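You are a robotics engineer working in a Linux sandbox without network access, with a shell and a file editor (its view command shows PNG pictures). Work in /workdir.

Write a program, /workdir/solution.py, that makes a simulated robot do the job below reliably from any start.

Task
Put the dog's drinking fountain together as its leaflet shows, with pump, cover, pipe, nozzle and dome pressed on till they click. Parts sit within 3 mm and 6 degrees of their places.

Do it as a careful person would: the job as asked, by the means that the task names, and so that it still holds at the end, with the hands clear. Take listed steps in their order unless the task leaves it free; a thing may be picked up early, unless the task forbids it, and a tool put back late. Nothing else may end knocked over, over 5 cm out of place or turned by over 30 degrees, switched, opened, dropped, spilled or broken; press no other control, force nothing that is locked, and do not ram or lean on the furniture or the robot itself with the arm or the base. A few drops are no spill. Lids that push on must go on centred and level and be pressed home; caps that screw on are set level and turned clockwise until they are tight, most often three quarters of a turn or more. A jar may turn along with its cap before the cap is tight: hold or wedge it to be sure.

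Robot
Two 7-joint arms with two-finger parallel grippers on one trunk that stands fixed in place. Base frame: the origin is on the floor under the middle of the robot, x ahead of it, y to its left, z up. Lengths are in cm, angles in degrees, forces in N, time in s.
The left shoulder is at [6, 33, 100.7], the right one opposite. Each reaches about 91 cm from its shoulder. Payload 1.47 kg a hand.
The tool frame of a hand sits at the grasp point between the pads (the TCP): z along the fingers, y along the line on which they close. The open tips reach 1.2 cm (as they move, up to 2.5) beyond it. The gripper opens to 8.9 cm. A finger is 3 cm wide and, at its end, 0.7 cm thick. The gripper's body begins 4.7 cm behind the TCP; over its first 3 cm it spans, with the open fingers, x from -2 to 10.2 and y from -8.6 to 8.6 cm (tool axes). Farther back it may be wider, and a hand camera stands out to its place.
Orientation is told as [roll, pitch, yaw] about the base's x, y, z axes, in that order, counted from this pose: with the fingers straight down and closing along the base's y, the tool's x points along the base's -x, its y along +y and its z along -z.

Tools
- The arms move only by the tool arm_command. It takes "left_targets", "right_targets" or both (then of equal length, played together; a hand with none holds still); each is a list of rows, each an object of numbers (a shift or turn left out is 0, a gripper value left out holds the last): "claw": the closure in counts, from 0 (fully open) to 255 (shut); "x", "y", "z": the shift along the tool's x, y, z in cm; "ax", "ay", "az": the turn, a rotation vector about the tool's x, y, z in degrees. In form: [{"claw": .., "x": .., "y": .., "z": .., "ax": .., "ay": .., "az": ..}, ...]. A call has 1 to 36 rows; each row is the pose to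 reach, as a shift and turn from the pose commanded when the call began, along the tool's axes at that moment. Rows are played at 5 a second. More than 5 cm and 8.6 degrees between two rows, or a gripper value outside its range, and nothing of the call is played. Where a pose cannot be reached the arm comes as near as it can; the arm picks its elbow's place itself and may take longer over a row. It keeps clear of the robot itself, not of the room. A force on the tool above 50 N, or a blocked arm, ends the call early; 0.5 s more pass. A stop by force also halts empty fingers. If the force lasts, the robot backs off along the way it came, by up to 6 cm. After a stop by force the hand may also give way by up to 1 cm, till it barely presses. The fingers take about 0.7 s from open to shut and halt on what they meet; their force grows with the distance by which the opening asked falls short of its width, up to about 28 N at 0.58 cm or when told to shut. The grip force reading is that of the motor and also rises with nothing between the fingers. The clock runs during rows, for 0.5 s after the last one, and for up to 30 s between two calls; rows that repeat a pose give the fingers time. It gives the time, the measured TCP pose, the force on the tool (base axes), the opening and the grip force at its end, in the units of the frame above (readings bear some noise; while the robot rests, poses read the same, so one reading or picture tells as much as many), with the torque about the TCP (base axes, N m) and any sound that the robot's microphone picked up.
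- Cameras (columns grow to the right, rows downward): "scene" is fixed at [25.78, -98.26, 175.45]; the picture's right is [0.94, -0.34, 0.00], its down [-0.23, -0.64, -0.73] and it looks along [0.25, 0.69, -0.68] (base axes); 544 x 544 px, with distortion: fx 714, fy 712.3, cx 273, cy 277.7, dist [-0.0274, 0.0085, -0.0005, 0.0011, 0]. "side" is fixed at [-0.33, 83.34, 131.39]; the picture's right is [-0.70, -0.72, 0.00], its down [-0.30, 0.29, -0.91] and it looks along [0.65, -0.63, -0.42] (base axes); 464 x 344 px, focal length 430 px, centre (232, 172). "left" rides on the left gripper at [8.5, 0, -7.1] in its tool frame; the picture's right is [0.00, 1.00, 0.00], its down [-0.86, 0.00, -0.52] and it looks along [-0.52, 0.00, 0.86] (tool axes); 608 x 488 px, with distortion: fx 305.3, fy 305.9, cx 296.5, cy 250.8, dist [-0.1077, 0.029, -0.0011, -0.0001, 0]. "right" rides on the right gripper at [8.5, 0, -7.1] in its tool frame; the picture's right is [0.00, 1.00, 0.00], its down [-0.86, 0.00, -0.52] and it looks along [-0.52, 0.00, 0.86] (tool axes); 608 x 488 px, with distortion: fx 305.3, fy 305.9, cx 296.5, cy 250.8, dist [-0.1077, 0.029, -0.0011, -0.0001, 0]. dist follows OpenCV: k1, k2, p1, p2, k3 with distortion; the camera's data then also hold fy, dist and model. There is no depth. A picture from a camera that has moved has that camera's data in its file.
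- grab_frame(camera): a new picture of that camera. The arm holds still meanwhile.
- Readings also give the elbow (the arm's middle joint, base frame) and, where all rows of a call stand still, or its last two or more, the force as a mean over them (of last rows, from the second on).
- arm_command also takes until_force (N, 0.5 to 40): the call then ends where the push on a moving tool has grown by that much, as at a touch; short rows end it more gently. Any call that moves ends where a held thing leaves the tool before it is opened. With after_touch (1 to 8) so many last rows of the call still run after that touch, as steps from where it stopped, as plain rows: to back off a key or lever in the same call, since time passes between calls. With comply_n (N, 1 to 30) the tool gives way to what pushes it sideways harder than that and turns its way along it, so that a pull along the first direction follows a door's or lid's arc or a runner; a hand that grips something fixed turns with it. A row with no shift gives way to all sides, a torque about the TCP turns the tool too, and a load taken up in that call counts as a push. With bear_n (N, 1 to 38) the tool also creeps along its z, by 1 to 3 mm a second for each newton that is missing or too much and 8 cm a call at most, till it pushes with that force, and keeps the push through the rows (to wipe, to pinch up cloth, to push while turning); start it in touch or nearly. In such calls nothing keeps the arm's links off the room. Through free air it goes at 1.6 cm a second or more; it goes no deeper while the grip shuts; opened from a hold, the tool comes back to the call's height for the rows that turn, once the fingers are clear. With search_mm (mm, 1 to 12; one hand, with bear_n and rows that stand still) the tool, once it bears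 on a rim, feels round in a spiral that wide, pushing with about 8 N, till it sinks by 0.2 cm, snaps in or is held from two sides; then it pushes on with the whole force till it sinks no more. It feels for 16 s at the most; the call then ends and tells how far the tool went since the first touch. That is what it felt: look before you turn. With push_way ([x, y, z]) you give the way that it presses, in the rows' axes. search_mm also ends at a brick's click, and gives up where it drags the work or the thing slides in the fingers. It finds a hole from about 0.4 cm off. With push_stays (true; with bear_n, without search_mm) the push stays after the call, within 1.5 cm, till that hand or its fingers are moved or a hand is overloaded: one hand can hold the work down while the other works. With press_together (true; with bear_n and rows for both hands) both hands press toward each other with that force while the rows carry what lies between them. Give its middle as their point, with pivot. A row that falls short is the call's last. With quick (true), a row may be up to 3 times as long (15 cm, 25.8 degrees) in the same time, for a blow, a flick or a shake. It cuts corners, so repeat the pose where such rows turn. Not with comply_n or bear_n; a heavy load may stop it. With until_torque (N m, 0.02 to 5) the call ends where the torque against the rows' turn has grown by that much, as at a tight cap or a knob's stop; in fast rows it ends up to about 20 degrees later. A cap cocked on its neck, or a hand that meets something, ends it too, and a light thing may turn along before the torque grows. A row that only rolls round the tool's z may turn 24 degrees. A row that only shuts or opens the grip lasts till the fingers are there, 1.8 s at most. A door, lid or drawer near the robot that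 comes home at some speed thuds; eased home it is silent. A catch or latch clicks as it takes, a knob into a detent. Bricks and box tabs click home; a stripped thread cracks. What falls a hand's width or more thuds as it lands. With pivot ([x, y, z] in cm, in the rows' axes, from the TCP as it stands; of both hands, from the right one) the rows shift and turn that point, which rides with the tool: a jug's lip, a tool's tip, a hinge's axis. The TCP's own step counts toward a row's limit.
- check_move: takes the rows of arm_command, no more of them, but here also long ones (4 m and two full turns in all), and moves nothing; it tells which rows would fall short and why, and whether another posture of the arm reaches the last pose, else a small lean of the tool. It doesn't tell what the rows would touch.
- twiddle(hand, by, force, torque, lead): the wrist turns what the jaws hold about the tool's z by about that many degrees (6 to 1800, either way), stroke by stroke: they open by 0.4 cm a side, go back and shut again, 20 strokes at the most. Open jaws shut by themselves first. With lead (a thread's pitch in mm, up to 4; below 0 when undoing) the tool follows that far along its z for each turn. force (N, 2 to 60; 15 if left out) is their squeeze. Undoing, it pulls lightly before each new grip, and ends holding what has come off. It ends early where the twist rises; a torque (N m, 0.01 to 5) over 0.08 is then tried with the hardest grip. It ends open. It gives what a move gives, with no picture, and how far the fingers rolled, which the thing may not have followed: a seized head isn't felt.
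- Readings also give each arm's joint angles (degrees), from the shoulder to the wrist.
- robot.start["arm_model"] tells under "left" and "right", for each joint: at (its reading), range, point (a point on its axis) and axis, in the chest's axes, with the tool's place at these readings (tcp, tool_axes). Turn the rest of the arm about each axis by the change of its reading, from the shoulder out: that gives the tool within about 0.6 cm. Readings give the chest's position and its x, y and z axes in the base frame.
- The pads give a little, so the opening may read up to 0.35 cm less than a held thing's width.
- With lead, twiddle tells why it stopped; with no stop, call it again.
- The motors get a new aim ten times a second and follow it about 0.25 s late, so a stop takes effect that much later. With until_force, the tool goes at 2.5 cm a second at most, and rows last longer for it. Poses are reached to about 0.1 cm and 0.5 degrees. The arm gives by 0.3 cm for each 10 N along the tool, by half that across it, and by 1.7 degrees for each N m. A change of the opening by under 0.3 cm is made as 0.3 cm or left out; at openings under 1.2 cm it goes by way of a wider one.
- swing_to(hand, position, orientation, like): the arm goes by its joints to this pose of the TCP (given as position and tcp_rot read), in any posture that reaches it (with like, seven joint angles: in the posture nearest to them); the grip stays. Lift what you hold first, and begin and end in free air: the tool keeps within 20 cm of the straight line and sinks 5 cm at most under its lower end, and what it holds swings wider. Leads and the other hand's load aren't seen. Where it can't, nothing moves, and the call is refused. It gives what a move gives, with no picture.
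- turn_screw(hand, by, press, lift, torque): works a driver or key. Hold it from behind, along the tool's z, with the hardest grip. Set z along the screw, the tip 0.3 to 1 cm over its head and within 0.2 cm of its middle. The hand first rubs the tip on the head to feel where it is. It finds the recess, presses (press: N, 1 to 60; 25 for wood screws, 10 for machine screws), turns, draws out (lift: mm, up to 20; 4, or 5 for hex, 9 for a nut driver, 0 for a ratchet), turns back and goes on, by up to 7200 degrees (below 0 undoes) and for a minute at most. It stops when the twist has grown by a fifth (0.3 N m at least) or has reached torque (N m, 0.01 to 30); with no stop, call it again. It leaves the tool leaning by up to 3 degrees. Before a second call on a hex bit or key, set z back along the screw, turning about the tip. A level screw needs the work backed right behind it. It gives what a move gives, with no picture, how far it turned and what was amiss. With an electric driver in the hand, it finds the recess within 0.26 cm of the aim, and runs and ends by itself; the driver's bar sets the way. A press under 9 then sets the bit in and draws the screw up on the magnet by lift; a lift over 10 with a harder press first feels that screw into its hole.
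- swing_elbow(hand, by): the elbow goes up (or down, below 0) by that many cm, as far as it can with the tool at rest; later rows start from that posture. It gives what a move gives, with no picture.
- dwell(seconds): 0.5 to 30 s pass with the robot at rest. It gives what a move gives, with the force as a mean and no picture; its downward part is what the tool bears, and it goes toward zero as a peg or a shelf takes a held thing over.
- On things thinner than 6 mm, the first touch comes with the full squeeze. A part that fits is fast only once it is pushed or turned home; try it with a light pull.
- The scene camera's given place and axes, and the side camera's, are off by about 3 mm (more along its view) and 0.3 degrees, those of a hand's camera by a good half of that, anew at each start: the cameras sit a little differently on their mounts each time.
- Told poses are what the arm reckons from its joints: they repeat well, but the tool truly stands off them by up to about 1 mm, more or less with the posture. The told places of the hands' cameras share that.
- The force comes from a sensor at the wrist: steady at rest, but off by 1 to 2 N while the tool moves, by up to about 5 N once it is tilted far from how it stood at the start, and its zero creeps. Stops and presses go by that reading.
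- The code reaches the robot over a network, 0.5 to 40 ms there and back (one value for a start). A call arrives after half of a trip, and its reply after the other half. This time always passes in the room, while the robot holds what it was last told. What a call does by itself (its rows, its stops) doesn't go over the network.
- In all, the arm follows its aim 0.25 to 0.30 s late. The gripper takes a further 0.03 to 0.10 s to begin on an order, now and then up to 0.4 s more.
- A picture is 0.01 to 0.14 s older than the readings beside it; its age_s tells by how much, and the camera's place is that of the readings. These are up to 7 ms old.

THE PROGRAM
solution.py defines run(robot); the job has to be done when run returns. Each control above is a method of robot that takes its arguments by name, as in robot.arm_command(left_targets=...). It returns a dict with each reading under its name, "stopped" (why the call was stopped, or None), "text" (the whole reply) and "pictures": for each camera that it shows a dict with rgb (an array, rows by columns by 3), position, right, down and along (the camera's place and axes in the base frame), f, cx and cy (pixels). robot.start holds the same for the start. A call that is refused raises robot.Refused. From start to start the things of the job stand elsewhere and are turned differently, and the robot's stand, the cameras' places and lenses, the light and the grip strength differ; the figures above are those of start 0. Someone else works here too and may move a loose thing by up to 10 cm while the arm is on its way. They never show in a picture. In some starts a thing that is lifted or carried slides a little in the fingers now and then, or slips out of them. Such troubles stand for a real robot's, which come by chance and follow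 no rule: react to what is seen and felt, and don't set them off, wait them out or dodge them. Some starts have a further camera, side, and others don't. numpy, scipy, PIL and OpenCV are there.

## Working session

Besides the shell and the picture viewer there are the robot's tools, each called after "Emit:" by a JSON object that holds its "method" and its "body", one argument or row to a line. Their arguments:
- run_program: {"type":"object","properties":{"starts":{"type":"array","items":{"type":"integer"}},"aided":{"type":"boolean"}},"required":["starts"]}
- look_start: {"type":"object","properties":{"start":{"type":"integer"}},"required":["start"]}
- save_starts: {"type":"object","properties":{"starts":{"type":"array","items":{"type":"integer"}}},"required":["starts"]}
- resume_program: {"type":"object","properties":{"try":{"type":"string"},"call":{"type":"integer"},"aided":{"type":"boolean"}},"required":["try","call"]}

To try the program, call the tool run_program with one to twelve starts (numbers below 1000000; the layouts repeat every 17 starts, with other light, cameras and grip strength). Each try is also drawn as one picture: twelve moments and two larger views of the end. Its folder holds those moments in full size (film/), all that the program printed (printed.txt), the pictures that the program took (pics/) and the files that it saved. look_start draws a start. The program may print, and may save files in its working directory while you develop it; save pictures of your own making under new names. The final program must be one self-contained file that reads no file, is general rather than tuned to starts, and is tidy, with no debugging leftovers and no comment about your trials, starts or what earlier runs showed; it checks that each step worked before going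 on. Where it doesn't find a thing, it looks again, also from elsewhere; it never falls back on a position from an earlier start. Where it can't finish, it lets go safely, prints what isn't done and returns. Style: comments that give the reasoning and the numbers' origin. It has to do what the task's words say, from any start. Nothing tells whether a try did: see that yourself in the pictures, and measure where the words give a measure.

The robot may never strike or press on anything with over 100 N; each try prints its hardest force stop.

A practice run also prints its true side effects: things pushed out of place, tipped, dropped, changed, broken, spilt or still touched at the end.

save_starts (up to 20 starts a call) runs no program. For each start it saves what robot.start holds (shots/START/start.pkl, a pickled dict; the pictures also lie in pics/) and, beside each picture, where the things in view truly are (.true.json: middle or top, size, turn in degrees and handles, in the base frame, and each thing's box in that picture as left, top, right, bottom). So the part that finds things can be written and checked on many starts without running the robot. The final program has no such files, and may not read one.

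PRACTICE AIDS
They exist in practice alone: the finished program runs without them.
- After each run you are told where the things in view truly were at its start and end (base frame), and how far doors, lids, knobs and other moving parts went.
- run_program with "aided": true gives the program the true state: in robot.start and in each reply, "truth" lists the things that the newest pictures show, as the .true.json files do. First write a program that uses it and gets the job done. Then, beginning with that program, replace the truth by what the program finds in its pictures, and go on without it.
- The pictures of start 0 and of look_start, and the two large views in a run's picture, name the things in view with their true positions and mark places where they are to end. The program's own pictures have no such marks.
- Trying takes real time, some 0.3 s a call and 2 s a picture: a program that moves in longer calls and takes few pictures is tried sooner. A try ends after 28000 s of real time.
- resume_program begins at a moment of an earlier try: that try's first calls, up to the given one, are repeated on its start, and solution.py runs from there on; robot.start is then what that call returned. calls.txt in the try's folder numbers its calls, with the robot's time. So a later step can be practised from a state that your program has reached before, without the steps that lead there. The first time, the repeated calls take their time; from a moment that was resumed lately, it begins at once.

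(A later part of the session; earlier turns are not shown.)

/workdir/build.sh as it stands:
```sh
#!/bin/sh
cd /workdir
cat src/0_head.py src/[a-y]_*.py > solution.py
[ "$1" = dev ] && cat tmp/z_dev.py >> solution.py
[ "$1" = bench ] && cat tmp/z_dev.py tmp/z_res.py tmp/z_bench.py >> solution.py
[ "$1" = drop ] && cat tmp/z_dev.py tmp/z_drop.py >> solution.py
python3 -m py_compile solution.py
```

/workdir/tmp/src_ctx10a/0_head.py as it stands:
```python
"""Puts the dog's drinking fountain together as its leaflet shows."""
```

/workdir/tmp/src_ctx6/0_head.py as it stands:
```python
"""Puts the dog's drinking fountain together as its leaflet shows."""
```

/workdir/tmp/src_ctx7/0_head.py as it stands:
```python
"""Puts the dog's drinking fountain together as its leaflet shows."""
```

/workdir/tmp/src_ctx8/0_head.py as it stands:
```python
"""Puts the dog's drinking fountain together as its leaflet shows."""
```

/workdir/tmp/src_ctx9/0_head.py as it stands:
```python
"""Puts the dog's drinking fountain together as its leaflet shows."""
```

```bash
cd /workdir; f(){ sed -n "/DROPPED $2/,\$p" runs/027_start$1/log.txt | grep -v -E 'nudge|lower free=True|search .*none|UNWIND|  stack |tilt(38|39|40) az-?0 w8' | cut -c1-130 | sed -n "$3p"; echo; }; f 139 charcoal 1,22; f 142 charcoal 1,26; grep -B12 -A3 'does not go in' runs/027_start138/log.txt | grep -v nudge | cut -c1-130;  sed -n "/DROPPED riser/,/does not go in/p" runs/027_start138/log.txt | grep -E 'hold|ROUTE|search|confirm' | cut -c1-130
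```

```text
  DROPPED charcoal filter at [ 62.56 -20.12  85.17]
The charcoal filter: slipped (test).
  search charcoal filter: 0.47 [ 65.68 -29.96  74.84] lean0 e[-0.42 -0.86 -0.46] a10.0 y11.1 cpu22
ROUTE charcoal filter right [ 58.82 -18.71  76.87] tilt0 az-70 -> seat
 pic67 right t691 [ 58.79 -18.76  86.61] tilt0 az-70 w8.88
  confirm charcoal filter True 0.64 [ 59.93 -21.33  74.84] lean0 e[ 0.03  0.17 -0.06] a0.0 y-0.1
 pic68 right t696 [ 58.75 -18.44  78.7 ] tilt0 az-70 w6.28
  confirm charcoal filter True 0.76 [ 59.94 -21.34  74.84] lean0 e[ 0.04  0.16 -0.06] a0.0 y-0.3
   grip 4.4 -> 4.68 17.9N F[ 0.2 -0.2 -0.2]
  !! cannot reach right [65.54 -2.34 85.78] tilt0 az120
The charcoal filter: there is no way to put it down as it is held.
 pic69 right t704 [ 47.95 -10.67  84.62] tilt0 az30 w4.68
  hold 0.71 d[ 0.06 -0.03  0.07] r[ 0.33 -1.03  0.34] e[-0.15 -0.05 -0.06] a0.9 y1.5
   sink free=False off[0.03 0.09 0.48]
ROUTE charcoal filter right [53.24 -7.55 76.87] tilt0 az30 -> seat
 pic72 right t741 [53.23 -7.58 86.54] tilt0 az30 w8.88
  confirm charcoal filter True 0.78 [50.6  -8.91 74.84] lean0 e[-0.   -0.01 -0.06] a0.0 y-0.1
 pic73 right t746 [53.45 -7.55 78.63] tilt0 az29 w6.28
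  confirm charcoal filter True 0.85 [50.55 -8.93 74.84] lean0 e[-0.05 -0.03 -0.06] a0.0 y-0.3
   grip 4.4 -> 4.84 18.8N F[-0.4 -0.2 -0.3]
 pic74 right t754 [58.96 -4.87 91.98] tilt0 az120 w4.84
  hold 0.82 d[-0.08  0.09 -0.05] r[-0.02  0.08  0.1 ] e[ 0.11 -0.15  0.01] a0.2 y-0.3

  DROPPED charcoal filter at [ 53.1  -40.36  78.94]
The charcoal filter: slipped (test).
  search charcoal filter: 0.74 [ 52.51 -40.03  76.54] lean90 e[-0.09  0.07  0.04] a90.3 y0.3 cpu2
ROUTE charcoal filter left [44.79 -2.1  76.8 ] tilt0 az-45 -> seat
 pic54 left t585 [44.89 -2.1  86.08] tilt0 az-45 w8.87
  confirm charcoal filter True 0.55 [46.88 -4.31 74.77] lean0 e[-0.02  0.09 -0.13] a0.0 y0.7
 pic55 left t590 [44.7  -2.06 78.56] tilt0 az-45 w6.27
  confirm charcoal filter True 0.66 [46.85 -4.28 74.77] lean0 e[-0.05  0.12 -0.13] a0.0 y0.5
   grip 4.4 -> 4.73 18.1N F[-0.1 -0.3  0.2]
 pic56 left t596 [58.39 -8.79 91.62] tilt0 az0 w4.73
  hold 0.76 d[0.07 0.   0.06] r[ 0.1  -0.48 -0.81] e[-0.1   0.08 -0.14] a0.6 y-0.2
  pockets e[-0.03  0.15 -0.05] a0.0 y3.0
 pic57 left t602 [63.32 -1.77 88.84] tilt1 az-1 w4.73
  hold 0.81 d[ 0.01 -0.    0.03] r[-0.42 -0.09 -0.22] e[-0.03  0.15 -0.2 ] a1.3 y0.1
  pockets e[-0.05  0.17 -0.05] a0.0 y3.0
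   sink free=True off[-0.02 -0.02  0.02]
  INSERT True h1.45
 pic58 left t606 [63.28 -1.7  87.15] tilt1 az-1 w4.73
  hold 0.82 d[-0.    0.02  0.  ] r[-0.   -0.06 -0.05] e[-0.07  0.12 -0.19] a1.1 y0.2
   sink free=False off[0.01 0.03 1.26]
  FEEL 0.01 clicks=3 t620
ROUTE charcoal filter right [ 50.4  -40.54  79.63] tilt1 az14 -> [ 54.75 -17.7   73.71] cpu2
 pic59 right t633 [ 50.42 -40.55  86.07] tilt1 az14 w8.84
  confirm charcoal filter True 0.63 [ 52.27 -40.18  77.17] lean90 e[-0.33 -0.08  0.67] a90.2 y0.2 cpu3
The charcoal filter: it has to be taken in another way.
ROUTE charcoal filter right [ 54.   -39.78  80.51] tilt8 az14 -> [ 55.15 -18.95  73.71] cpu2

  INSERT False h1.63
   sink free=False off[ 0.09 -0.02  1.33]
  INSERT False h1.62
   sink free=False off[-0.01 -0.01  1.34]
  INSERT False h1.62
The riser pipe: it does not go in.
 pic41 left t508 [49.86 -1.05 85.04] tilt31 az-30 w1.76
  hold 0.71 d[ 0.17  0.31 -0.32] r[-0.54  2.57  0.89] e[0.09 0.11 0.19] a99.1
   lower free=True off[-0.05 -0.08  0.04] q[ 50.  26. -13. 132. -11.  -5.  22.]
  search riser pipe: 0.90 [55.69 12.67 74.93] lean90 e[0.09 0.17 0.03] a90.5
ROUTE riser pipe left [56.68 16.24 77.09] tilt30 az-105 -> seat cpu3
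  confirm riser pipe True 0.85 [55.83 12.42 74.92] lean90 e[ 0.23 -0.08  0.02] a90.7
  confirm riser pipe True 0.77 [55.82 12.48 74.92] lean90 e[ 0.22 -0.02  0.02] a90.4
  hold 0.37 d[-0.1  -0.17 -0.04] r[-0.01 -0.23  0.03] e[ 0.18 -0.03  0.08] a179.8
  hold 0.31 d[ 0.01 -0.07  0.03] r[ 0.19 -0.26 -0.33] e[ 0.24 -0.05  0.1 ] a179.6
```

```bash
cd /workdir; ./build.sh drop; cp -r src tmp/src_ctx10b
```

```text
(no output)
```

Emit:
{"method": "run_program", "body": {
  "starts": [133,135,141,143,145,146,147,148,149,150,151,152],
  "aided": true
}}

```text
start 133: the program ran to its end; ended at 1152 s after 646 calls; force stops 0; side effects: none; picture: runs/028_start133/film.png
truly, at the start (base frame, cm): fountain basin middle [63.7, 4.6, 77.1], turned -87.0 degrees; impeller middle [74.0, 27.5, 75.3], turned -161.0 degrees; foam sleeve middle [49.9, -35.1, 75.7], turned -30.0 degrees; slotted tower middle [65.9, 23.4, 78.0], turned 162.0 degrees; filter holder middle [59.1, 49.4, 75.5], turned 18.0 degrees; charcoal filter middle [80.6, 10.7, 74.9], turned -111.0 degrees; charcoal filter middle [61.9, -35.2, 74.9], turned -164.0 degrees; steel drinking plate middle [74.2, -18.9, 75.2], turned 82.0 degrees; pump middle [48.4, -8.1, 75.6], turned 180.0 degrees; pump cover middle [50.9, -26.1, 75.6], turned -13.0 degrees; riser pipe middle [52.5, 29.4, 79.1], turned -75.0 degrees; nozzle middle [74.3, 32.3, 75.3], turned 77.0 degrees; splash dome middle [83.0, 36.0, 75.0], turned -116.0 degrees; peg stand middle [52.5, 29.4, 75.9], turned -75.0 degrees
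truly, at the end (base frame, cm): fountain basin middle [63.7, 4.6, 77.1], turned -87.0 degrees; impeller middle [63.7, 4.5, 77.5], turned 105.0 degrees; foam sleeve middle [63.7, 4.6, 77.3], turned -3.0 degrees; slotted tower middle [63.7, 4.6, 78.6], turned 148.0 degrees; filter holder middle [63.7, 4.6, 83.3], turned -31.0 degrees; charcoal filter middle [65.1, 7.0, 83.7], turned -31.0 degrees; charcoal filter middle [62.1, 2.3, 83.7], turned -32.0 degrees; steel drinking plate middle [63.8, 4.6, 85.2], turned 98.0 degrees; pump middle [63.7, 4.6, 76.2], turned -166.0 degrees; pump cover middle [63.7, 4.6, 78.8], turned -2.0 degrees; riser pipe middle [63.7, 4.6, 83.5], turned -104.0 degrees; nozzle middle [63.7, 4.6, 88.2], turned -137.0 degrees; splash dome middle [63.7, 4.6, 89.9], turned -146.0 degrees; peg stand middle [52.5, 29.4, 75.9], turned -75.0 degrees
The drops: ['holder', 'cover', 'filter']
The pump cover: slipped (test).
The pump cover: it has to be taken in another way.
The pump cover: it has to be taken in another way.
The pump cover: it has to be taken in another way.
The pump cover: the pump cover is no longer where it was.
The filter holder: slipped (test).
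The filter holder: the filter holder is no longer where it was.
The charcoal filter: there is no way to put it down as it is held.
The charcoal filter: slipped (test).
The check: filter[-0.2  0.1  0. ]/0 nozzle[-0.  -0.   0.1]/1 clicks 4
The check: filter[-0.2  0.1  0. ]/0 nozzle[-0. -0.  0.]/0 dome[ 0.  -0.   0.1]/0 clicks 5
The fountain is put together.
{'arm_command': 4341.6, 'grab_frame': 182.6, 'check_move': 293.1, 'swing_to': 58.5} real 5338 cpu 259 mounts [array([ 0.09, -0.1 ,  0.04]), array([-0.07, -0.16, -0.38])] level 74.03525373976555

start 135: the program ran to its end; ended at 916 s after 594 calls; force stops 0; side effects: none; picture: runs/028_start135/film.png
truly, at the start (base frame, cm): fountain basin middle [65.0, 17.0, 77.1], turned -90.0 degrees; impeller middle [72.0, 35.3, 75.3], turned 106.0 degrees; foam sleeve middle [53.2, -19.0, 75.7], turned 28.0 degrees; slotted tower middle [49.6, 21.1, 78.0], turned -101.0 degrees; filter holder middle [67.7, 57.5, 75.5], turned 148.0 degrees; charcoal filter middle [54.1, -3.3, 74.9], turned -12.0 degrees; charcoal filter middle [57.3, -30.5, 74.9], turned -163.0 degrees; steel drinking plate middle [70.3, -10.7, 75.2], turned 88.0 degrees; pump middle [81.1, 7.4, 75.6], turned 111.0 degrees; pump cover middle [48.1, -11.4, 75.6], turned 78.0 degrees; riser pipe middle [51.7, 44.9, 79.1], turned -98.0 degrees; nozzle middle [51.2, 29.8, 75.3], turned 36.0 degrees; splash dome middle [81.8, 28.9, 75.0], turned 143.0 degrees; peg stand middle [51.7, 44.9, 75.9], turned -98.0 degrees
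truly, at the end (base frame, cm): fountain basin middle [65.0, 17.0, 77.1], turned -90.0 degrees; impeller middle [65.0, 17.0, 77.5], turned -105.0 degrees; foam sleeve middle [65.1, 17.0, 77.3], turned 53.0 degrees; slotted tower middle [65.1, 17.0, 78.6], turned -100.0 degrees; filter holder middle [65.0, 17.0, 83.3], turned 131.0 degrees; charcoal filter middle [67.4, 18.7, 83.7], turned -51.0 degrees; charcoal filter middle [63.0, 15.0, 83.7], turned 132.0 degrees; steel drinking plate middle [65.1, 16.9, 85.2], turned 105.0 degrees; pump middle [65.0, 17.0, 76.2], turned 111.0 degrees; pump cover middle [65.0, 17.0, 78.8], turned 172.0 degrees; riser pipe middle [65.0, 17.0, 83.5], turned -136.0 degrees; nozzle middle [65.0, 17.0, 88.2], turned -136.0 degrees; splash dome middle [65.1, 17.0, 89.9], turned 127.0 degrees; peg stand middle [51.7, 44.9, 75.9], turned -98.0 degrees
The drops: ['filter', 'nozzle', 'cover', 'impeller']
The impeller: slipped (test).
The pump cover: slipped (test).
The pump cover: it has to be taken in another way.
The charcoal filter: slipped (test).
The nozzle: slipped (test).
The check: filter[ 0.2 -0.1  0. ]/0 filter[ 0.2 -0.2  0. ]/0 nozzle[0.1 0.  0. ]/1 clicks 4
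The check: filter[ 0.2 -0.1  0. ]/0 filter[ 0.2 -0.2  0. ]/0 nozzle[-0.  0.  0.]/0 dome[0.1 0.  0.1]/0 clicks 5
The fountain is put together.
{'arm_command': 3704.3, 'grab_frame': 148.5, 'check_move': 187.2, 'swing_to': 20.3} real 4459 cpu 175 mounts [array([-0.07, -0.12, -0.24]), array([ 0.06, -0.01, -0.03])] level 74.01025373976556

start 141: the program ran to its end; ended at 1166 s after 398 calls; force stops 0; side effects: fountain rotor on the floor; picture: runs/028_start141/film.png
truly, at the start (base frame, cm): fountain basin middle [68.5, 9.3, 77.1], turned -5.0 degrees; impeller middle [53.2, 25.7, 76.1], turned -9.0 degrees; foam sleeve middle [51.9, -30.8, 75.7], turned 167.0 degrees; slotted tower middle [67.5, 26.8, 78.0], turned 171.0 degrees; filter holder middle [71.0, 42.3, 75.5], turned -166.0 degrees; charcoal filter middle [45.4, 10.1, 74.9], turned 60.0 degrees; charcoal filter middle [62.3, -23.0, 74.9], turned 52.0 degrees; steel drinking plate middle [80.7, -20.2, 75.2], turned 108.0 degrees; pump middle [72.3, -35.1, 75.6], turned -68.0 degrees; pump cover middle [57.5, -10.5, 75.6], turned -165.0 degrees; riser pipe middle [53.8, 32.2, 79.1], turned -75.0 degrees; nozzle middle [63.2, 28.5, 75.3], turned 89.0 degrees; splash dome middle [84.0, 31.5, 75.0], turned -93.0 degrees; peg stand middle [53.8, 32.2, 75.9], turned -75.0 degrees
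truly, at the end (base frame, cm): 
The drops: ['tower', 'filter', 'pump', 'impeller']
The pump: slipped (test).
The pump: it has to be taken in another way.
The impeller: slipped (test).
The impeller: it is nowhere to be seen.
The impeller: it is nowhere to be seen.
The impeller: it is nowhere to be seen.
The impeller: it is nowhere to be seen.
The impeller: it is nowhere to be seen.
Not done: the impeller could not be fitted.
{'arm_command': 3303.5, 'grab_frame': 188.6, 'check_move': 51.4, 'swing_to': 257.0} real 4414 cpu 427 mounts [array([ 0.01, -0.01, -0.12]), array([-0.09, -0.09, -0.27])] level 74.01025373976556

start 143: the program ran to its end; ended at 946 s after 518 calls; force stops 0; side effects: none; picture: runs/028_start143/film.png
truly, at the start (base frame, cm): fountain basin middle [66.9, 9.6, 77.1], turned -84.0 degrees; impeller middle [47.4, 27.1, 75.3], turned -102.0 degrees; foam sleeve middle [44.7, -16.2, 75.7], turned 59.0 degrees; slotted tower middle [63.6, 27.7, 78.0], turned -55.0 degrees; filter holder middle [72.7, 49.3, 75.5], turned 65.0 degrees; charcoal filter middle [46.5, 0.9, 74.9], turned 127.0 degrees; charcoal filter middle [64.3, -37.4, 74.9], turned -60.0 degrees; steel drinking plate middle [65.7, -15.6, 75.2], turned -86.0 degrees; pump middle [48.3, 19.9, 75.6], turned -113.0 degrees; pump cover middle [51.6, -27.5, 75.6], turned -150.0 degrees; riser pipe middle [53.4, 34.7, 79.1], turned -87.0 degrees; nozzle middle [48.6, 42.3, 75.8], turned -177.0 degrees; splash dome middle [79.5, 28.8, 75.0], turned 127.0 degrees; peg stand middle [53.4, 34.7, 75.9], turned -87.0 degrees
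truly, at the end (base frame, cm): fountain basin middle [66.9, 9.6, 77.1], turned -84.0 degrees; impeller middle [66.8, 9.5, 77.5], turned -120.0 degrees; foam sleeve middle [66.9, 9.6, 77.3], turned 96.0 degrees; slotted tower middle [66.9, 9.6, 78.6], turned -139.0 degrees; filter holder middle [66.9, 9.6, 83.3], turned 15.0 degrees; charcoal filter middle [67.4, 6.8, 83.7], turned -166.0 degrees; charcoal filter middle [66.0, 12.3, 83.7], turned 16.0 degrees; steel drinking plate middle [65.6, -16.0, 75.2], turned -89.0 degrees; pump middle [66.9, 9.6, 76.2], turned -144.0 degrees; pump cover middle [66.9, 9.6, 78.8], turned -113.0 degrees; riser pipe middle [66.9, 9.6, 83.5], turned -98.0 degrees; nozzle middle [48.6, 42.3, 75.8], turned -178.0 degrees; splash dome middle [79.5, 28.8, 75.0], turned 127.0 degrees; peg stand middle [53.5, 34.7, 75.9], turned -87.0 degrees
The drops: ['plate', 'impeller', 'pipe', 'nozzle']
The impeller: slipped (test).
The riser pipe: slipped (test).
The slotted tower: stopped in row 5 (left hand): the held thing left the tool; the commanded pose is now the measured one.
The steel plate: slipped (test).
The steel plate: there is no way to bring it to its place.
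The steel plate: there is no way to bring it to its place.
The steel plate: there is no way to bring it to its place.
The steel plate: there is no way to bring it to its place.
The steel plate: there is no way to bring it to its place.
Not done: the steel plate could not be fitted.
{'arm_command': 3410.5, 'grab_frame': 149.4, 'swing_to': 75.0, 'check_move': 68.2} real 4081 cpu 203 mounts [array([-0.01, -0.23, -0.14]), array([-0.03,  0.18, -0.03])] level 74.03525373976555

start 145: the program ran to its end; ended at 561 s after 236 calls; force stops 0; side effects: none; picture: runs/028_start145/film.png
truly, at the start (base frame, cm): fountain basin middle [69.1, -2.2, 77.1], turned -88.0 degrees; impeller middle [56.1, 42.0, 75.3], turned -116.0 degrees; foam sleeve middle [54.1, -35.9, 75.7], turned -49.0 degrees; slotted tower middle [67.3, 36.5, 78.0], turned -15.0 degrees; filter holder middle [76.1, 18.1, 75.5], turned -63.0 degrees; charcoal filter middle [70.5, -24.8, 74.9], turned -81.0 degrees; charcoal filter middle [69.0, -48.5, 74.9], turned 21.0 degrees; steel drinking plate middle [86.6, -37.8, 75.2], turned 139.0 degrees; pump middle [55.1, -20.6, 75.6], turned -9.0 degrees; pump cover middle [57.9, -27.0, 75.6], turned -163.0 degrees; riser pipe middle [54.7, 24.9, 79.1], turned -90.0 degrees; nozzle middle [74.6, 34.2, 75.3], turned 154.0 degrees; splash dome middle [49.9, 7.5, 75.0], turned -158.0 degrees; peg stand middle [54.7, 24.9, 75.9], turned -90.0 degrees
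truly, at the end (base frame, cm): fountain basin middle [69.1, -2.2, 77.1], turned -88.0 degrees; impeller middle [58.7, 9.8, 75.0], turned 143.0 degrees; foam sleeve middle [54.1, -35.9, 75.7], turned -49.0 degrees; slotted tower middle [67.3, 36.5, 78.0], turned -15.0 degrees; filter holder middle [76.1, 18.1, 75.5], turned -63.0 degrees; charcoal filter middle [70.5, -24.8, 74.9], turned -81.0 degrees; charcoal filter middle [69.0, -48.5, 74.9], turned 21.0 degrees; steel drinking plate middle [86.6, -37.8, 75.2], turned 139.0 degrees; pump middle [69.1, -2.2, 76.2], turned 51.0 degrees; pump cover middle [57.9, -27.0, 75.6], turned -163.0 degrees; riser pipe middle [54.7, 24.9, 79.1], turned -90.0 degrees; nozzle middle [74.6, 34.2, 75.3], turned 154.0 degrees; splash dome middle [49.9, 7.5, 75.0], turned -158.0 degrees
The drops: ['holder', 'impeller', 'dome', 'plate']
The impeller: slipped (test).
The impeller: the arm fell short of its aim.
The impeller: the arm fell short of its aim.
The impeller: the arm fell short of its aim.
The impeller: there is no way to put it down as it is held.
The impeller: it has to be taken in another way.
Not done: the impeller could not be fitted.
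{'arm_command': 2074.8, 'grab_frame': 86.8, 'check_move': 68.9, 'swing_to': 76.8} real 2661 cpu 179 mounts [array([-0.1 ,  0.15, -0.1 ]), array([-0.12, -0.01, -0.06])] level 74.02525373976556

start 146: the program ran to its end; ended at 969 s after 626 calls; force stops 0; side effects: none; picture: runs/028_start146/film.png
truly, at the start (base frame, cm): fountain basin middle [65.0, 2.0, 77.1], turned -90.0 degrees; impeller middle [49.2, 43.5, 75.3], turned 173.0 degrees; foam sleeve middle [64.9, -28.9, 75.7], turned 20.0 degrees; slotted tower middle [70.4, 17.6, 78.0], turned 89.0 degrees; filter holder middle [75.7, 31.5, 75.5], turned 89.0 degrees; charcoal filter middle [47.7, -24.3, 74.9], turned 63.0 degrees; charcoal filter middle [59.4, -41.9, 74.9], turned -155.0 degrees; steel drinking plate middle [79.3, -17.8, 75.2], turned -98.0 degrees; pump middle [58.6, -17.1, 75.6], turned 109.0 degrees; pump cover middle [49.8, -38.7, 75.6], turned 73.0 degrees; riser pipe middle [53.1, 28.9, 79.1], turned -88.0 degrees; nozzle middle [52.5, 35.9, 76.1], turned -98.0 degrees; splash dome middle [83.3, 14.2, 75.0], turned 29.0 degrees; peg stand middle [53.1, 28.9, 75.9], turned -88.0 degrees
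truly, at the end (base frame, cm): fountain basin middle [65.0, 2.0, 77.1], turned -90.0 degrees; impeller middle [65.1, 2.0, 77.5], turned -165.0 degrees; foam sleeve middle [65.0, 1.9, 77.3], turned 66.0 degrees; slotted tower middle [65.0, 2.0, 78.6], turned 71.0 degrees; filter holder middle [65.1, 2.0, 83.3], turned 121.0 degrees; charcoal filter middle [62.6, 0.7, 83.7], turned 120.0 degrees; charcoal filter middle [67.3, 3.4, 83.7], turned -59.0 degrees; steel drinking plate middle [65.1, 2.0, 85.2], turned -83.0 degrees; pump middle [65.0, 2.0, 76.2], turned 123.0 degrees; pump cover middle [65.0, 2.0, 78.8], turned 118.0 degrees; riser pipe middle [65.0, 2.0, 83.5], turned -120.0 degrees; nozzle middle [65.0, 2.0, 88.2], turned -62.0 degrees; splash dome middle [65.0, 2.0, 89.9], turned 14.0 degrees; peg stand middle [53.1, 28.9, 75.9], turned -88.0 degrees
The drops: ['filter', 'nozzle', 'impeller', 'sleeve']
The impeller: slipped (test).
The impeller: it has to be taken in another way.
The foam sleeve: slipped (test).
The charcoal filter: slipped (test).
The charcoal filter: stopped in row 15 (right hand): the held thing left the tool; the commanded pose is now the measured one.
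The nozzle: it has to be taken in another way.
The nozzle: slipped (test).
The check: filter[0.  0.2 0. ]/0 nozzle[-0.  0.  0.]/0 clicks 4
The check: filter[0.  0.2 0. ]/0 nozzle[-0.  0.  0.]/0 dome[ 0.  -0.   0.1]/0 clicks 5
The fountain is put together.
{'arm_command': 3721.7, 'grab_frame': 143.2, 'check_move': 238.6, 'swing_to': 14.4} real 4558 cpu 194 mounts [array([ 0.05, -0.08, -0.36]), array([-0.23,  0.16,  0.22])] level 73.97025373976555

start 147: the program ran to its end; ended at 1128 s after 697 calls; force stops 0; side effects: none; picture: runs/028_start147/film.png
truly, at the start (base frame, cm): fountain basin middle [75.8, 13.2, 77.1], turned 7.0 degrees; impeller middle [55.4, 48.9, 75.3], turned 66.0 degrees; foam sleeve middle [61.5, -26.1, 75.7], turned -90.0 degrees; slotted tower middle [76.0, 31.8, 78.0], turned -81.0 degrees; filter holder middle [70.6, 52.0, 75.5], turned -57.0 degrees; charcoal filter middle [64.2, -9.1, 74.9], turned 88.0 degrees; charcoal filter middle [73.9, -32.9, 74.9], turned -32.0 degrees; steel drinking plate middle [77.9, -7.9, 75.2], turned -93.0 degrees; pump middle [66.1, -18.5, 75.6], turned -74.0 degrees; pump cover middle [57.1, -15.2, 75.6], turned 166.0 degrees; riser pipe middle [55.4, 35.5, 79.1], turned -102.0 degrees; nozzle middle [51.0, 21.2, 75.3], turned -95.0 degrees; splash dome middle [49.1, 8.8, 75.0], turned 98.0 degrees; peg stand middle [55.4, 35.5, 75.9], turned -102.0 degrees
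truly, at the end (base frame, cm): fountain basin middle [75.8, 13.2, 77.1], turned 7.0 degrees; impeller middle [75.9, 13.2, 77.5], turned 43.0 degrees; foam sleeve middle [75.8, 13.1, 77.3], turned 15.0 degrees; slotted tower middle [75.8, 13.1, 78.6], turned -95.0 degrees; filter holder middle [75.8, 13.1, 83.3], turned -46.0 degrees; charcoal filter middle [73.8, 11.2, 83.7], turned 134.0 degrees; charcoal filter middle [77.8, 15.2, 83.7], turned -46.0 degrees; steel drinking plate middle [75.8, 13.2, 85.2], turned -82.0 degrees; pump middle [75.8, 13.2, 76.2], turned -30.0 degrees; pump cover middle [75.8, 13.2, 78.8], turned 165.0 degrees; riser pipe middle [75.8, 13.2, 83.5], turned -118.0 degrees; nozzle middle [75.8, 13.2, 88.2], turned -23.0 degrees; splash dome middle [75.8, 13.2, 89.9], turned 116.0 degrees; peg stand middle [55.4, 35.5, 75.9], turned -102.0 degrees
The drops: ['sleeve', 'filter', 'nozzle', 'cover']
The pump cover: slipped (test).
The foam sleeve: slipped (test).
The foam sleeve: stopped in row 1 (left hand): the held thing left the tool; the commanded pose is now the measured one.
The charcoal filter: slipped (test).
The charcoal filter: stopped in row 4 (left hand): the held thing left the tool; the commanded pose is now the measured one.
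The nozzle: slipped (test).
The nozzle: it has to be taken in another way.
The nozzle: there is no way to put it down as it is held.
The check: nozzle[-0. -0.  0.]/1 clicks 4
The check: nozzle[-0. -0.  0.]/0 dome[0.  0.  0.1]/0 clicks 5
The fountain is put together.
{'arm_command': 4256.1, 'grab_frame': 185.8, 'check_move': 259.9, 'swing_to': 51.0} real 5156 cpu 198 mounts [array([-0.09,  0.14, -0.3 ]), array([ 0.06, -0.07, -0.1 ])] level 74.00525373976555

start 148: the program ran to its end; ended at 1167 s after 680 calls; force stops 0; side effects: none; picture: runs/028_start148/film.png
truly, at the start (base frame, cm): fountain basin middle [70.9, -4.5, 77.1], turned -91.0 degrees; impeller middle [50.2, 29.8, 75.3], turned 63.0 degrees; foam sleeve middle [59.1, -32.2, 75.7], turned -125.0 degrees; slotted tower middle [73.3, 35.7, 78.0], turned -21.0 degrees; filter holder middle [74.0, 19.2, 75.5], turned -30.0 degrees; charcoal filter middle [50.7, -21.5, 74.9], turned 149.0 degrees; charcoal filter middle [77.8, -46.9, 74.9], turned 160.0 degrees; steel drinking plate middle [85.4, -34.3, 75.2], turned 0.0 degrees; pump middle [50.8, 12.9, 75.6], turned -100.0 degrees; pump cover middle [65.6, -19.7, 75.6], turned -168.0 degrees; riser pipe middle [59.9, 20.5, 79.1], turned -85.0 degrees; nozzle middle [65.8, 40.5, 75.3], turned -91.0 degrees; splash dome middle [52.3, 39.6, 75.0], turned 70.0 degrees; peg stand middle [59.9, 20.5, 75.9], turned -85.0 degrees
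truly, at the end (base frame, cm): fountain basin middle [70.9, -4.5, 77.1], turned -91.0 degrees; impeller middle [70.9, -4.5, 77.5], turned 28.0 degrees; foam sleeve middle [70.8, -4.6, 77.3], turned -95.0 degrees; slotted tower middle [70.9, -4.6, 78.6], turned -50.0 degrees; filter holder middle [70.9, -4.5, 83.3], turned -39.0 degrees; charcoal filter middle [69.2, -6.9, 83.7], turned 143.0 degrees; charcoal filter middle [72.7, -2.3, 83.7], turned -40.0 degrees; steel drinking plate middle [70.9, -4.5, 85.2], turned 31.0 degrees; pump middle [70.9, -4.5, 76.2], turned -113.0 degrees; pump cover middle [70.9, -4.5, 78.8], turned -167.0 degrees; riser pipe middle [70.9, -4.5, 83.5], turned -144.0 degrees; nozzle middle [70.8, -4.5, 88.2], turned -61.0 degrees; splash dome middle [70.8, -4.5, 89.9], turned 24.0 degrees
The drops: ['filter', 'pipe', 'nozzle', 'dome']
The riser pipe: slipped (test).
The riser pipe: stopped in row 1 (right hand): the held thing left the tool; the commanded pose is now the measured one.
The slotted tower: the slotted tower is no longer where it was.
The charcoal filter: slipped (test).
The nozzle: slipped (test).
The nozzle: the hand met something on its way down.
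The nozzle: the hand met something on its way down.
The nozzle: the hand met something on its way down.
The check: filter[ 0.3 -0.4  0. ]/0 filter[-0.2  0.2  0. ]/0 nozzle[-0.1  0.   0. ]/1 clicks 4
The dome: slipped (test).
The check: filter[ 0.3 -0.4  0. ]/0 filter[-0.2  0.2  0. ]/0 nozzle[-0.1  0.   0. ]/0 dome[-0.1 -0.   0.1]/0 clicks 5
The fountain is put together.
{'arm_command': 4454.0, 'grab_frame': 153.3, 'check_move': 132.0, 'swing_to': 31.2} real 5226 cpu 212 mounts [array([-0.2 , -0.02, -0.16]), array([ 0.14, -0.02, -0.03])] level 73.98525373976557

start 149: the program ran to its end; ended at 678 s after 325 calls; force stops 0; side effects: fountain cover on the floor; picture: runs/028_start149/film.png
truly, at the start (base frame, cm): fountain basin middle [68.5, -1.3, 77.1], turned -81.0 degrees; impeller middle [47.3, 16.3, 76.1], turned 27.0 degrees; foam sleeve middle [61.8, -31.6, 75.7], turned -166.0 degrees; slotted tower middle [50.7, 2.9, 78.0], turned 27.0 degrees; filter holder middle [66.4, 36.3, 75.5], turned 45.0 degrees; charcoal filter middle [59.4, -19.6, 74.9], turned 174.0 degrees; charcoal filter middle [56.9, -47.0, 74.9], turned -164.0 degrees; steel drinking plate middle [79.3, -33.2, 75.2], turned 11.0 degrees; pump middle [52.2, -6.1, 75.6], turned -50.0 degrees; pump cover middle [46.9, -30.7, 75.6], turned -172.0 degrees; riser pipe middle [50.0, 24.6, 79.1], turned -87.0 degrees; nozzle middle [47.6, -13.0, 75.3], turned 95.0 degrees; splash dome middle [85.7, -5.8, 75.0], turned -33.0 degrees; peg stand middle [50.0, 24.6, 75.9], turned -87.0 degrees
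truly, at the end (base frame, cm): fountain basin middle [68.5, -1.3, 77.1], turned -81.0 degrees; impeller middle [68.6, -1.3, 77.5], turned -5.0 degrees; foam sleeve middle [61.8, -31.6, 75.7], turned -166.0 degrees; slotted tower middle [50.7, 2.9, 78.0], turned 27.0 degrees; filter holder middle [66.4, 36.3, 75.5], turned 45.0 degrees; charcoal filter middle [59.4, -19.6, 74.9], turned 174.0 degrees; charcoal filter middle [56.9, -47.0, 74.9], turned -164.0 degrees; steel drinking plate middle [79.3, -33.2, 75.2], turned 11.0 degrees; pump middle [68.5, -1.3, 76.2], turned -80.0 degrees; pump cover middle [-90.4, -49.9, 1.4], turned -69.0 degrees; riser pipe middle [50.0, 24.6, 79.1], turned -87.0 degrees; nozzle middle [47.6, -13.0, 75.3], turned 95.0 degrees; splash dome middle [85.7, -5.8, 75.0], turned -33.0 degrees
The drops: ['cover', 'dome', 'plate', 'tower']
The pump cover: slipped (test).
The pump cover: it is nowhere to be seen.
The pump cover: it is nowhere to be seen.
The pump cover: it is nowhere to be seen.
The pump cover: it is nowhere to be seen.
The pump cover: it is nowhere to be seen.
Not done: the pump cover could not be fitted.
{'arm_command': 2021.0, 'grab_frame': 177.1, 'swing_to': 297.1, 'check_move': 12.3} real 2823 cpu 111 mounts [array([-0.02,  0.13,  0.11]), array([-0.09,  0.08,  0.12])] level 73.99525373976556

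start 150: the program ran to its end; ended at 1002 s after 629 calls; force stops 0; side effects: none; picture: runs/028_start150/film.png
truly, at the start (base frame, cm): fountain basin middle [63.7, 4.6, 77.1], turned -87.0 degrees; impeller middle [74.0, 27.5, 75.3], turned -161.0 degrees; foam sleeve middle [49.9, -35.1, 75.7], turned -30.0 degrees; slotted tower middle [65.9, 23.4, 78.0], turned 162.0 degrees; filter holder middle [59.1, 49.4, 75.5], turned 18.0 degrees; charcoal filter middle [80.6, 10.7, 74.9], turned -111.0 degrees; charcoal filter middle [61.9, -35.2, 74.9], turned -164.0 degrees; steel drinking plate middle [74.2, -18.9, 75.2], turned 82.0 degrees; pump middle [48.4, -8.1, 75.6], turned 180.0 degrees; pump cover middle [50.9, -26.1, 75.6], turned -13.0 degrees; riser pipe middle [52.5, 29.4, 79.1], turned -75.0 degrees; nozzle middle [74.3, 32.3, 75.3], turned 77.0 degrees; splash dome middle [83.0, 36.0, 75.0], turned -116.0 degrees
truly, at the end (base frame, cm): fountain basin middle [63.7, 4.6, 77.1], turned -87.0 degrees; impeller middle [63.7, 4.6, 77.5], turned 105.0 degrees; foam sleeve middle [63.7, 4.6, 77.3], turned 3.0 degrees; slotted tower middle [63.6, 4.6, 78.6], turned 138.0 degrees; filter holder middle [63.6, 4.6, 83.3], turned -30.0 degrees; charcoal filter middle [65.1, 7.1, 83.7], turned -32.0 degrees; charcoal filter middle [62.2, 2.0, 83.7], turned 148.0 degrees; steel drinking plate middle [63.7, 4.6, 85.2], turned 97.0 degrees; pump middle [63.7, 4.6, 76.2], turned -154.0 degrees; pump cover middle [63.7, 4.6, 78.8], turned 6.0 degrees; riser pipe middle [63.7, 4.6, 83.5], turned -104.0 degrees; nozzle middle [63.7, 4.6, 88.2], turned -162.0 degrees; splash dome middle [63.7, 4.6, 89.9], turned -143.0 degrees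; peg stand middle [52.5, 29.4, 75.9], turned -75.0 degrees
The drops: ['cover', 'pump', 'tower', 'sleeve']
The pump: slipped (test).
The pump: it has to be taken in another way.
The pump cover: the pump cover is no longer where it was.
The pump cover: slipped (test).
The foam sleeve: slipped (test).
The slotted tower: slipped (test).
The check: filter[-0.2  0.1  0. ]/0 nozzle[-0. -0.  0.]/0 clicks 4
The check: filter[-0.  -0.2  0. ]/0 nozzle[-0. -0.  0.]/0 dome[ 0.  -0.   0.1]/0 clicks 5
The fountain is put together.
{'arm_command': 4088.9, 'grab_frame': 156.3, 'check_move': 111.5} real 4733 cpu 168 mounts [array([-0.19, -0.08,  0.03]), array([-0.15, -0.  ,  0.02])] level 74.00525373976555

start 151: the program ran to its end; ended at 1104 s after 655 calls; force stops 0; side effects: none; picture: runs/028_start151/film.png
truly, at the start (base frame, cm): fountain basin middle [64.6, 7.6, 77.1], turned -92.0 degrees; impeller middle [82.7, 20.3, 75.3], turned 123.0 degrees; foam sleeve middle [48.5, -34.5, 75.7], turned -117.0 degrees; slotted tower middle [62.9, 23.8, 78.0], turned -93.0 degrees; filter holder middle [68.0, 35.4, 75.5], turned 176.0 degrees; charcoal filter middle [53.7, -21.4, 74.9], turned -171.0 degrees; charcoal filter middle [63.7, -33.2, 74.9], turned -9.0 degrees; steel drinking plate middle [73.3, -13.1, 75.2], turned 108.0 degrees; pump middle [50.0, 13.5, 75.6], turned 129.0 degrees; pump cover middle [58.6, -11.5, 75.6], turned 124.0 degrees; riser pipe middle [51.3, 32.6, 79.1], turned -83.0 degrees; nozzle middle [58.1, 32.1, 75.3], turned -2.0 degrees; splash dome middle [75.9, 24.3, 75.0], turned 117.0 degrees; peg stand middle [51.3, 32.6, 75.9], turned -83.0 degrees
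truly, at the end (base frame, cm): fountain basin middle [64.6, 7.6, 77.1], turned -93.0 degrees; impeller middle [64.5, 7.6, 77.5], turned 102.0 degrees; foam sleeve middle [64.6, 7.6, 77.3], turned -145.0 degrees; slotted tower middle [64.6, 7.6, 78.6], turned -110.0 degrees; filter holder middle [64.6, 7.6, 83.3], turned 150.0 degrees; charcoal filter middle [66.2, 10.1, 83.7], turned -31.0 degrees; charcoal filter middle [63.2, 5.1, 83.7], turned 150.0 degrees; steel drinking plate middle [64.6, 7.6, 85.2], turned 123.0 degrees; pump middle [64.6, 7.6, 76.2], turned -83.0 degrees; pump cover middle [64.6, 7.6, 78.8], turned 33.0 degrees; riser pipe middle [64.6, 7.6, 83.5], turned -121.0 degrees; nozzle middle [64.6, 7.6, 88.2], turned 150.0 degrees; splash dome middle [64.6, 7.6, 89.9], turned 87.0 degrees; peg stand middle [51.3, 32.6, 75.9], turned -83.0 degrees
The drops: ['cover', 'sleeve', 'pump', 'holder']
The pump: slipped (test).
The pump cover: the pump cover is no longer where it was.
The pump cover: slipped (test).
The pump cover: the arm fell short of its aim.
The foam sleeve: slipped (test).
The filter holder: slipped (test).
The check: filter[0.2 0.1 0. ]/0 nozzle[-0.  0.  0.]/0 clicks 4
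The check: filter[0.2 0.1 0. ]/0 nozzle[-0.  0.  0.]/0 dome[0.  0.  0.1]/0 clicks 5
The fountain is put together.
{'arm_command': 4379.3, 'grab_frame': 158.2, 'check_move': 150.8, 'swing_to': 117.1} real 5202 cpu 201 mounts [array([-0.09,  0.13, -0.31]), array([-0.05,  0.  , -0.18])] level 74.00525373976555

start 152: the program ran to its end; ended at 838 s after 541 calls; force stops 0; side effects: none; picture: runs/028_start152/film.png
truly, at the start (base frame, cm): fountain basin middle [65.0, 17.0, 77.1], turned -90.0 degrees; impeller middle [72.0, 35.4, 75.3], turned 106.0 degrees; foam sleeve middle [53.2, -19.0, 75.7], turned 28.0 degrees; slotted tower middle [49.6, 21.2, 78.0], turned -101.0 degrees; filter holder middle [67.7, 57.5, 75.5], turned 148.0 degrees; charcoal filter middle [54.1, -3.3, 74.9], turned -12.0 degrees; charcoal filter middle [57.3, -30.5, 74.9], turned -163.0 degrees; steel drinking plate middle [70.3, -10.7, 75.2], turned 88.0 degrees; pump middle [81.1, 7.4, 75.6], turned 111.0 degrees; pump cover middle [48.2, -11.4, 75.6], turned 78.0 degrees; riser pipe middle [51.7, 45.0, 79.1], turned -98.0 degrees; nozzle middle [51.2, 29.8, 75.3], turned 36.0 degrees; splash dome middle [81.8, 29.0, 75.0], turned 143.0 degrees; peg stand middle [51.7, 45.0, 75.9], turned -98.0 degrees
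truly, at the end (base frame, cm): fountain basin middle [65.0, 17.0, 77.1], turned -90.0 degrees; impeller middle [65.0, 16.9, 77.5], turned 76.0 degrees; foam sleeve middle [65.0, 17.0, 77.3], turned 54.0 degrees; slotted tower middle [65.0, 17.0, 78.6], turned -102.0 degrees; filter holder middle [65.0, 16.9, 83.3], turned 134.0 degrees; charcoal filter middle [67.1, 18.9, 83.7], turned -46.0 degrees; charcoal filter middle [62.8, 15.0, 83.7], turned 132.0 degrees; steel drinking plate middle [65.1, 16.9, 85.2], turned 103.0 degrees; pump middle [65.0, 17.0, 76.2], turned 111.0 degrees; pump cover middle [65.0, 17.0, 78.8], turned 108.0 degrees; riser pipe middle [65.0, 17.0, 83.5], turned -122.0 degrees; nozzle middle [65.0, 17.0, 88.2], turned 164.0 degrees; splash dome middle [77.0, 19.1, 75.1], turned -165.0 degrees; peg stand middle [51.7, 45.0, 75.9], turned -98.0 degrees
The drops: ['pipe', 'impeller', 'dome', 'filter']
The impeller: slipped (test).
The riser pipe: slipped (test).
The charcoal filter: slipped (test).
The check: filter[-0.2 -0.1  0. ]/0 nozzle[-0.  0.  0.]/0 clicks 4
The dome: slipped (test).
The dome: there is no way to bring it to its place.
The dome: there is no way to bring it to its place.
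The dome: there is no way to bring it to its place.
The dome: there is no way to bring it to its place.
The dome: there is no way to bring it to its place.
Not done: the dome could not be fitted.
{'arm_command': 3297.3, 'grab_frame': 143.2, 'check_move': 176.9, 'swing_to': 13.0} real 4022 cpu 188 mounts [array([-0.2 ,  0.03, -0.18]), array([-0.05,  0.06,  0.01])] level 73.95025373976556
```

```bash
cd /workdir; f(){ sed -n "/DROPPED $2/,\$p" runs/028_start$1/log.txt | grep -v -E 'nudge|lower free=True|search .*none|UNWIND|  stack |tilt(38|39|40) az-?0 w8' | cut -c1-${4:-130} | sed -n "$3p"; echo; }; f 145 impeller 3,34 330; f 148 nozzle 3,22; f 133 'pump cover' 3,24
```

```text
  search impeller: 0.87 [63.58 51.22 75.28] lean180 e[-0.02  0.22 -0.02] a0.0 cpu7
ROUTE impeller left [62.36 50.91 76.97] tilt60 az15 -> [50.75 -3.75 75.13] cpu11
 pic17 left t238 [62.19 50.99 86.74] tilt60 az14 w8.84
  confirm impeller True 1.16 [63.59 51.16 75.28] lean180 e[-0.01  0.16 -0.02] a0.0 cpu5
 pic18 left t247 [62.38 50.94 79.94] tilt60 az10 w3.65
  confirm impeller True 1.06 [63.61 51.14 75.28] lean180 e[ 0.01  0.14 -0.02] a0.0
   grip 1.4 -> 2.15 27.1N F[-0.4  1.5  0.4]
 pic19 left t256 [50.78 -4.16 84.82] tilt30 az-90 w2.15
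  hold 0.63 d[-0.12 -0.03 -0.09] r[-0.19 28.34 -0.35] e[ 0.11 -0.01 -0.49] a91.1
  !! MOVE left 4 from [50.78 -4.16 84.82] tilt30 az-90 [-114.4  -51.9  149.7   66.6    1.4   86.6  -49.1] to [50.71 -4.67 80.29] tilt58 az-91 at [48.78 -1.9  81.58] tilt59 az-90 [-119.8  -83.9  148.1   21.2   -8.8  121.2  -48.9] t: 260.3 | left hand out of reach, approached as far as the arm can: row 7 (row 7: the arm is stretch
The impeller: the arm fell short of its aim.
 pic20 left t265 [ 50.44 -11.04  85.59] tilt32 az-45 w2.15
  hold 0.00 d[ 0.03 -0.    0.02] r[ 0. -0.  0.] e[ 0.44 -0.3  -0.18] a28.1
   sink free=False off[0.01 0.02 0.67]
  confirm impeller True 0.78 [ 49.96 -10.78  75.28] lean180 e[-0.04 -0.08 -0.02] a0.0 cpu5
ROUTE impeller left [49.05 -9.92 76.97] tilt60 az-43 -> [50.75 -3.75 75.13] cpu13
 pic23 left t318 [49.01 -9.9  87.51] tilt60 az-43 w8.84
  confirm impeller True 1.08 [ 50.05 -10.5   75.28] lean180 e[ 0.05  0.2  -0.02] a0.0 cpu6
 pic24 left t329 [49.13 -9.72 79.88] tilt60 az-40 w3.71
  confirm impeller True 1.01 [ 50.04 -10.47  75.28] lean180 e[ 0.04  0.23 -0.02] a0.0
   grip 1.4 -> 2.2 27.1N F[0.  0.9 0.8]
 pic25 left t339 [50.74 -4.22 84.72] tilt30 az-90 w2.15
  hold 0.54 d[0.03 0.02 0.05] r[ 0.09 22.39 -0.28] e[ 0.03  0.   -0.37] a90.7
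  !! MOVE left 4 from [50.74 -4.22 84.72] tilt30 az-90 [ 79.4  63.4 -59.4  66.2  25.6  89.9 -61.8] to [50.77 -4.69 78.86] tilt52 az-90 at [49.64 -3.06 80.08] tilt52 az-90 [ 60.4  87.2 -53.7  17.7  15.5 118.9 -52. ] t: 342.2 | left hand out of reach, approached as far as the arm can: row 7 (row 7: the arm is stretched; short by 2
The impeller: the arm fell short of its aim.
 pic26 left t347 [ 50.28 -10.76  85.61] tilt38 az-45 w2.15
  hold 0.03 d[-0.01 -0.06 -0.  ] r[ 0. -0.  0.] e[ 0.34 -0.15  0.02] a22.0
   sink free=False off[ 0.   -0.    0.75]
  confirm impeller True 0.80 [ 50.05 -10.99  75.28] lean180 ? cpu5
ROUTE impeller left [ 49.17 -10.1   76.97] tilt60 az-46 -> [50.75 -3.75 75.13] cpu12
 pic29 left t403 [ 49.27 -10.04  87.53] tilt60 az-46 w8.84
  confirm impeller True 1.04 [ 50.2  -10.59  75.28] lean180 ? cpu5

  search nozzle: 0.59 [76.78 19.88 75.28] lean90 e[-0.12 -0.02 -0.02] a91.2
ROUTE nozzle left [76.09 19.05 77.11] tilt42 az89 -> seat cpu7
 pic74 left t851 [76.19 19.11 88.02] tilt42 az89 w8.8
  confirm nozzle True 0.78 [76.86 19.76 75.28] lean90 e[-0.04 -0.14 -0.02] a90.4
 pic75 left t857 [76.17 18.98 80.09] tilt43 az89 w4.09
  confirm nozzle True 0.79 [76.85 19.76 75.28] lean90 e[-0.05 -0.14 -0.02] a90.1
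   lower free=False off[ 0.01 -0.12  0.24] q[ 32.  62. -17.  64. -34.  54. 126.]
The nozzle: the hand met something on its way down.
ROUTE nozzle left [76.15 18.94 77.11] tilt42 az88 -> seat cpu8
 pic78 left t894 [76.08 19.01 87.8 ] tilt42 az88 w8.87
  confirm nozzle True 0.86 [76.84 19.82 75.28] lean90 e[-0.06 -0.08 -0.02] a90.8
 pic79 left t900 [76.14 18.94 80.11] tilt42 az89 w4.09
  confirm nozzle True 0.83 [76.82 19.75 75.28] lean90 e[-0.08 -0.15 -0.02] a89.7
   lower free=False off[-0.03  0.01  0.24] q[ 46.  69. -42.  66.  -4.  49. 113.]
The nozzle: the hand met something on its way down.
ROUTE nozzle left [76.44 19.9  76.8 ] tilt15 az-104 -> [48.4   9.   75.29] cpu11
 pic82 left t950 [76.31 19.64 87.57] tilt15 az-104 w8.8
  confirm nozzle True 0.69 [76.94 19.94 75.28] lean90 e[ 0.04  0.04 -0.02] a89.9
 pic83 left t956 [76.55 20.05 79.9 ] tilt15 az-104 w4.12
  confirm nozzle True 0.73 [76.91 19.94 75.28] lean90 e[ 0.01  0.04 -0.02] a90.5

  search pump cover: 0.63 [ 56.56 -25.52  75.64] lean180 e[ 0.06 -0.02  0.04] a0.0 cpu2
ROUTE pump cover left [ 55.88 -24.83  77.58] tilt50 az-45 -> [ 50.36 -20.05  75.74] cpu13
 pic21 left t273 [ 55.97 -24.81  87.14] tilt50 az-45 w8.89
  confirm pump cover True 0.59 [ 56.28 -25.33  75.47] lean132 e[-0.22  0.17 -0.13] a48.0
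The pump cover: it has to be taken in another way.
ROUTE pump cover left [ 55.3  -24.65  77.02] tilt42 az-35 -> [50.14 -2.3  75.74] cpu12
 pic24 left t314 [ 55.49 -24.46  86.8 ] tilt42 az-35 w8.89
  confirm pump cover True 0.57 [ 56.91 -25.86  75.48] lean132 e[ 0.41 -0.36 -0.12] a48.0
The pump cover: it has to be taken in another way.
 pic25 left t318 [55.45  4.54 97.06] tilt39 az1 w8.89
ROUTE pump cover right [ 57.2  -26.07  77.33] tilt12 az-34 -> [ 50.36 -18.45  75.74] cpu14
 pic27 right t343 [ 57.23 -26.05  86.65] tilt12 az-34 w8.89
  confirm pump cover True 0.72 [ 56.48 -25.47  75.64] lean180 e[-0.02  0.03  0.04] a0.0
The pump cover: it has to be taken in another way.
ROUTE pump cover right [ 57.07 -25.14  77.69] tilt40 az30 -> [ 58.95 -24.89  75.74] cpu14
 pic30 right t378 [ 57.04 -25.12  86.92] tilt40 az30 w8.89
  confirm pump cover True 0.79 [ 56.44 -25.52  75.64] lean180 e[-0.06 -0.02  0.04] a0.0 cpu3
 pic31 right t385 [ 57.04 -25.22  80.77] tilt40 az30 w4.88
  confirm pump cover True 0.77 [ 56.41 -25.59  75.64] lean180 e[-0.09 -0.09  0.04] a0.0
   grip 2.6 -> 3.37 21.8N F[ 0.1  0.9 -0.4]
 pic32 right t394 [ 58.8  -25.25  84.63] tilt50 az60 w3.37
  hold 0.60 d[-0.03 -0.01 -0.02] r[ 0.  0. -0.] e[-0.01 -0.03 -0.16] a92.1
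```

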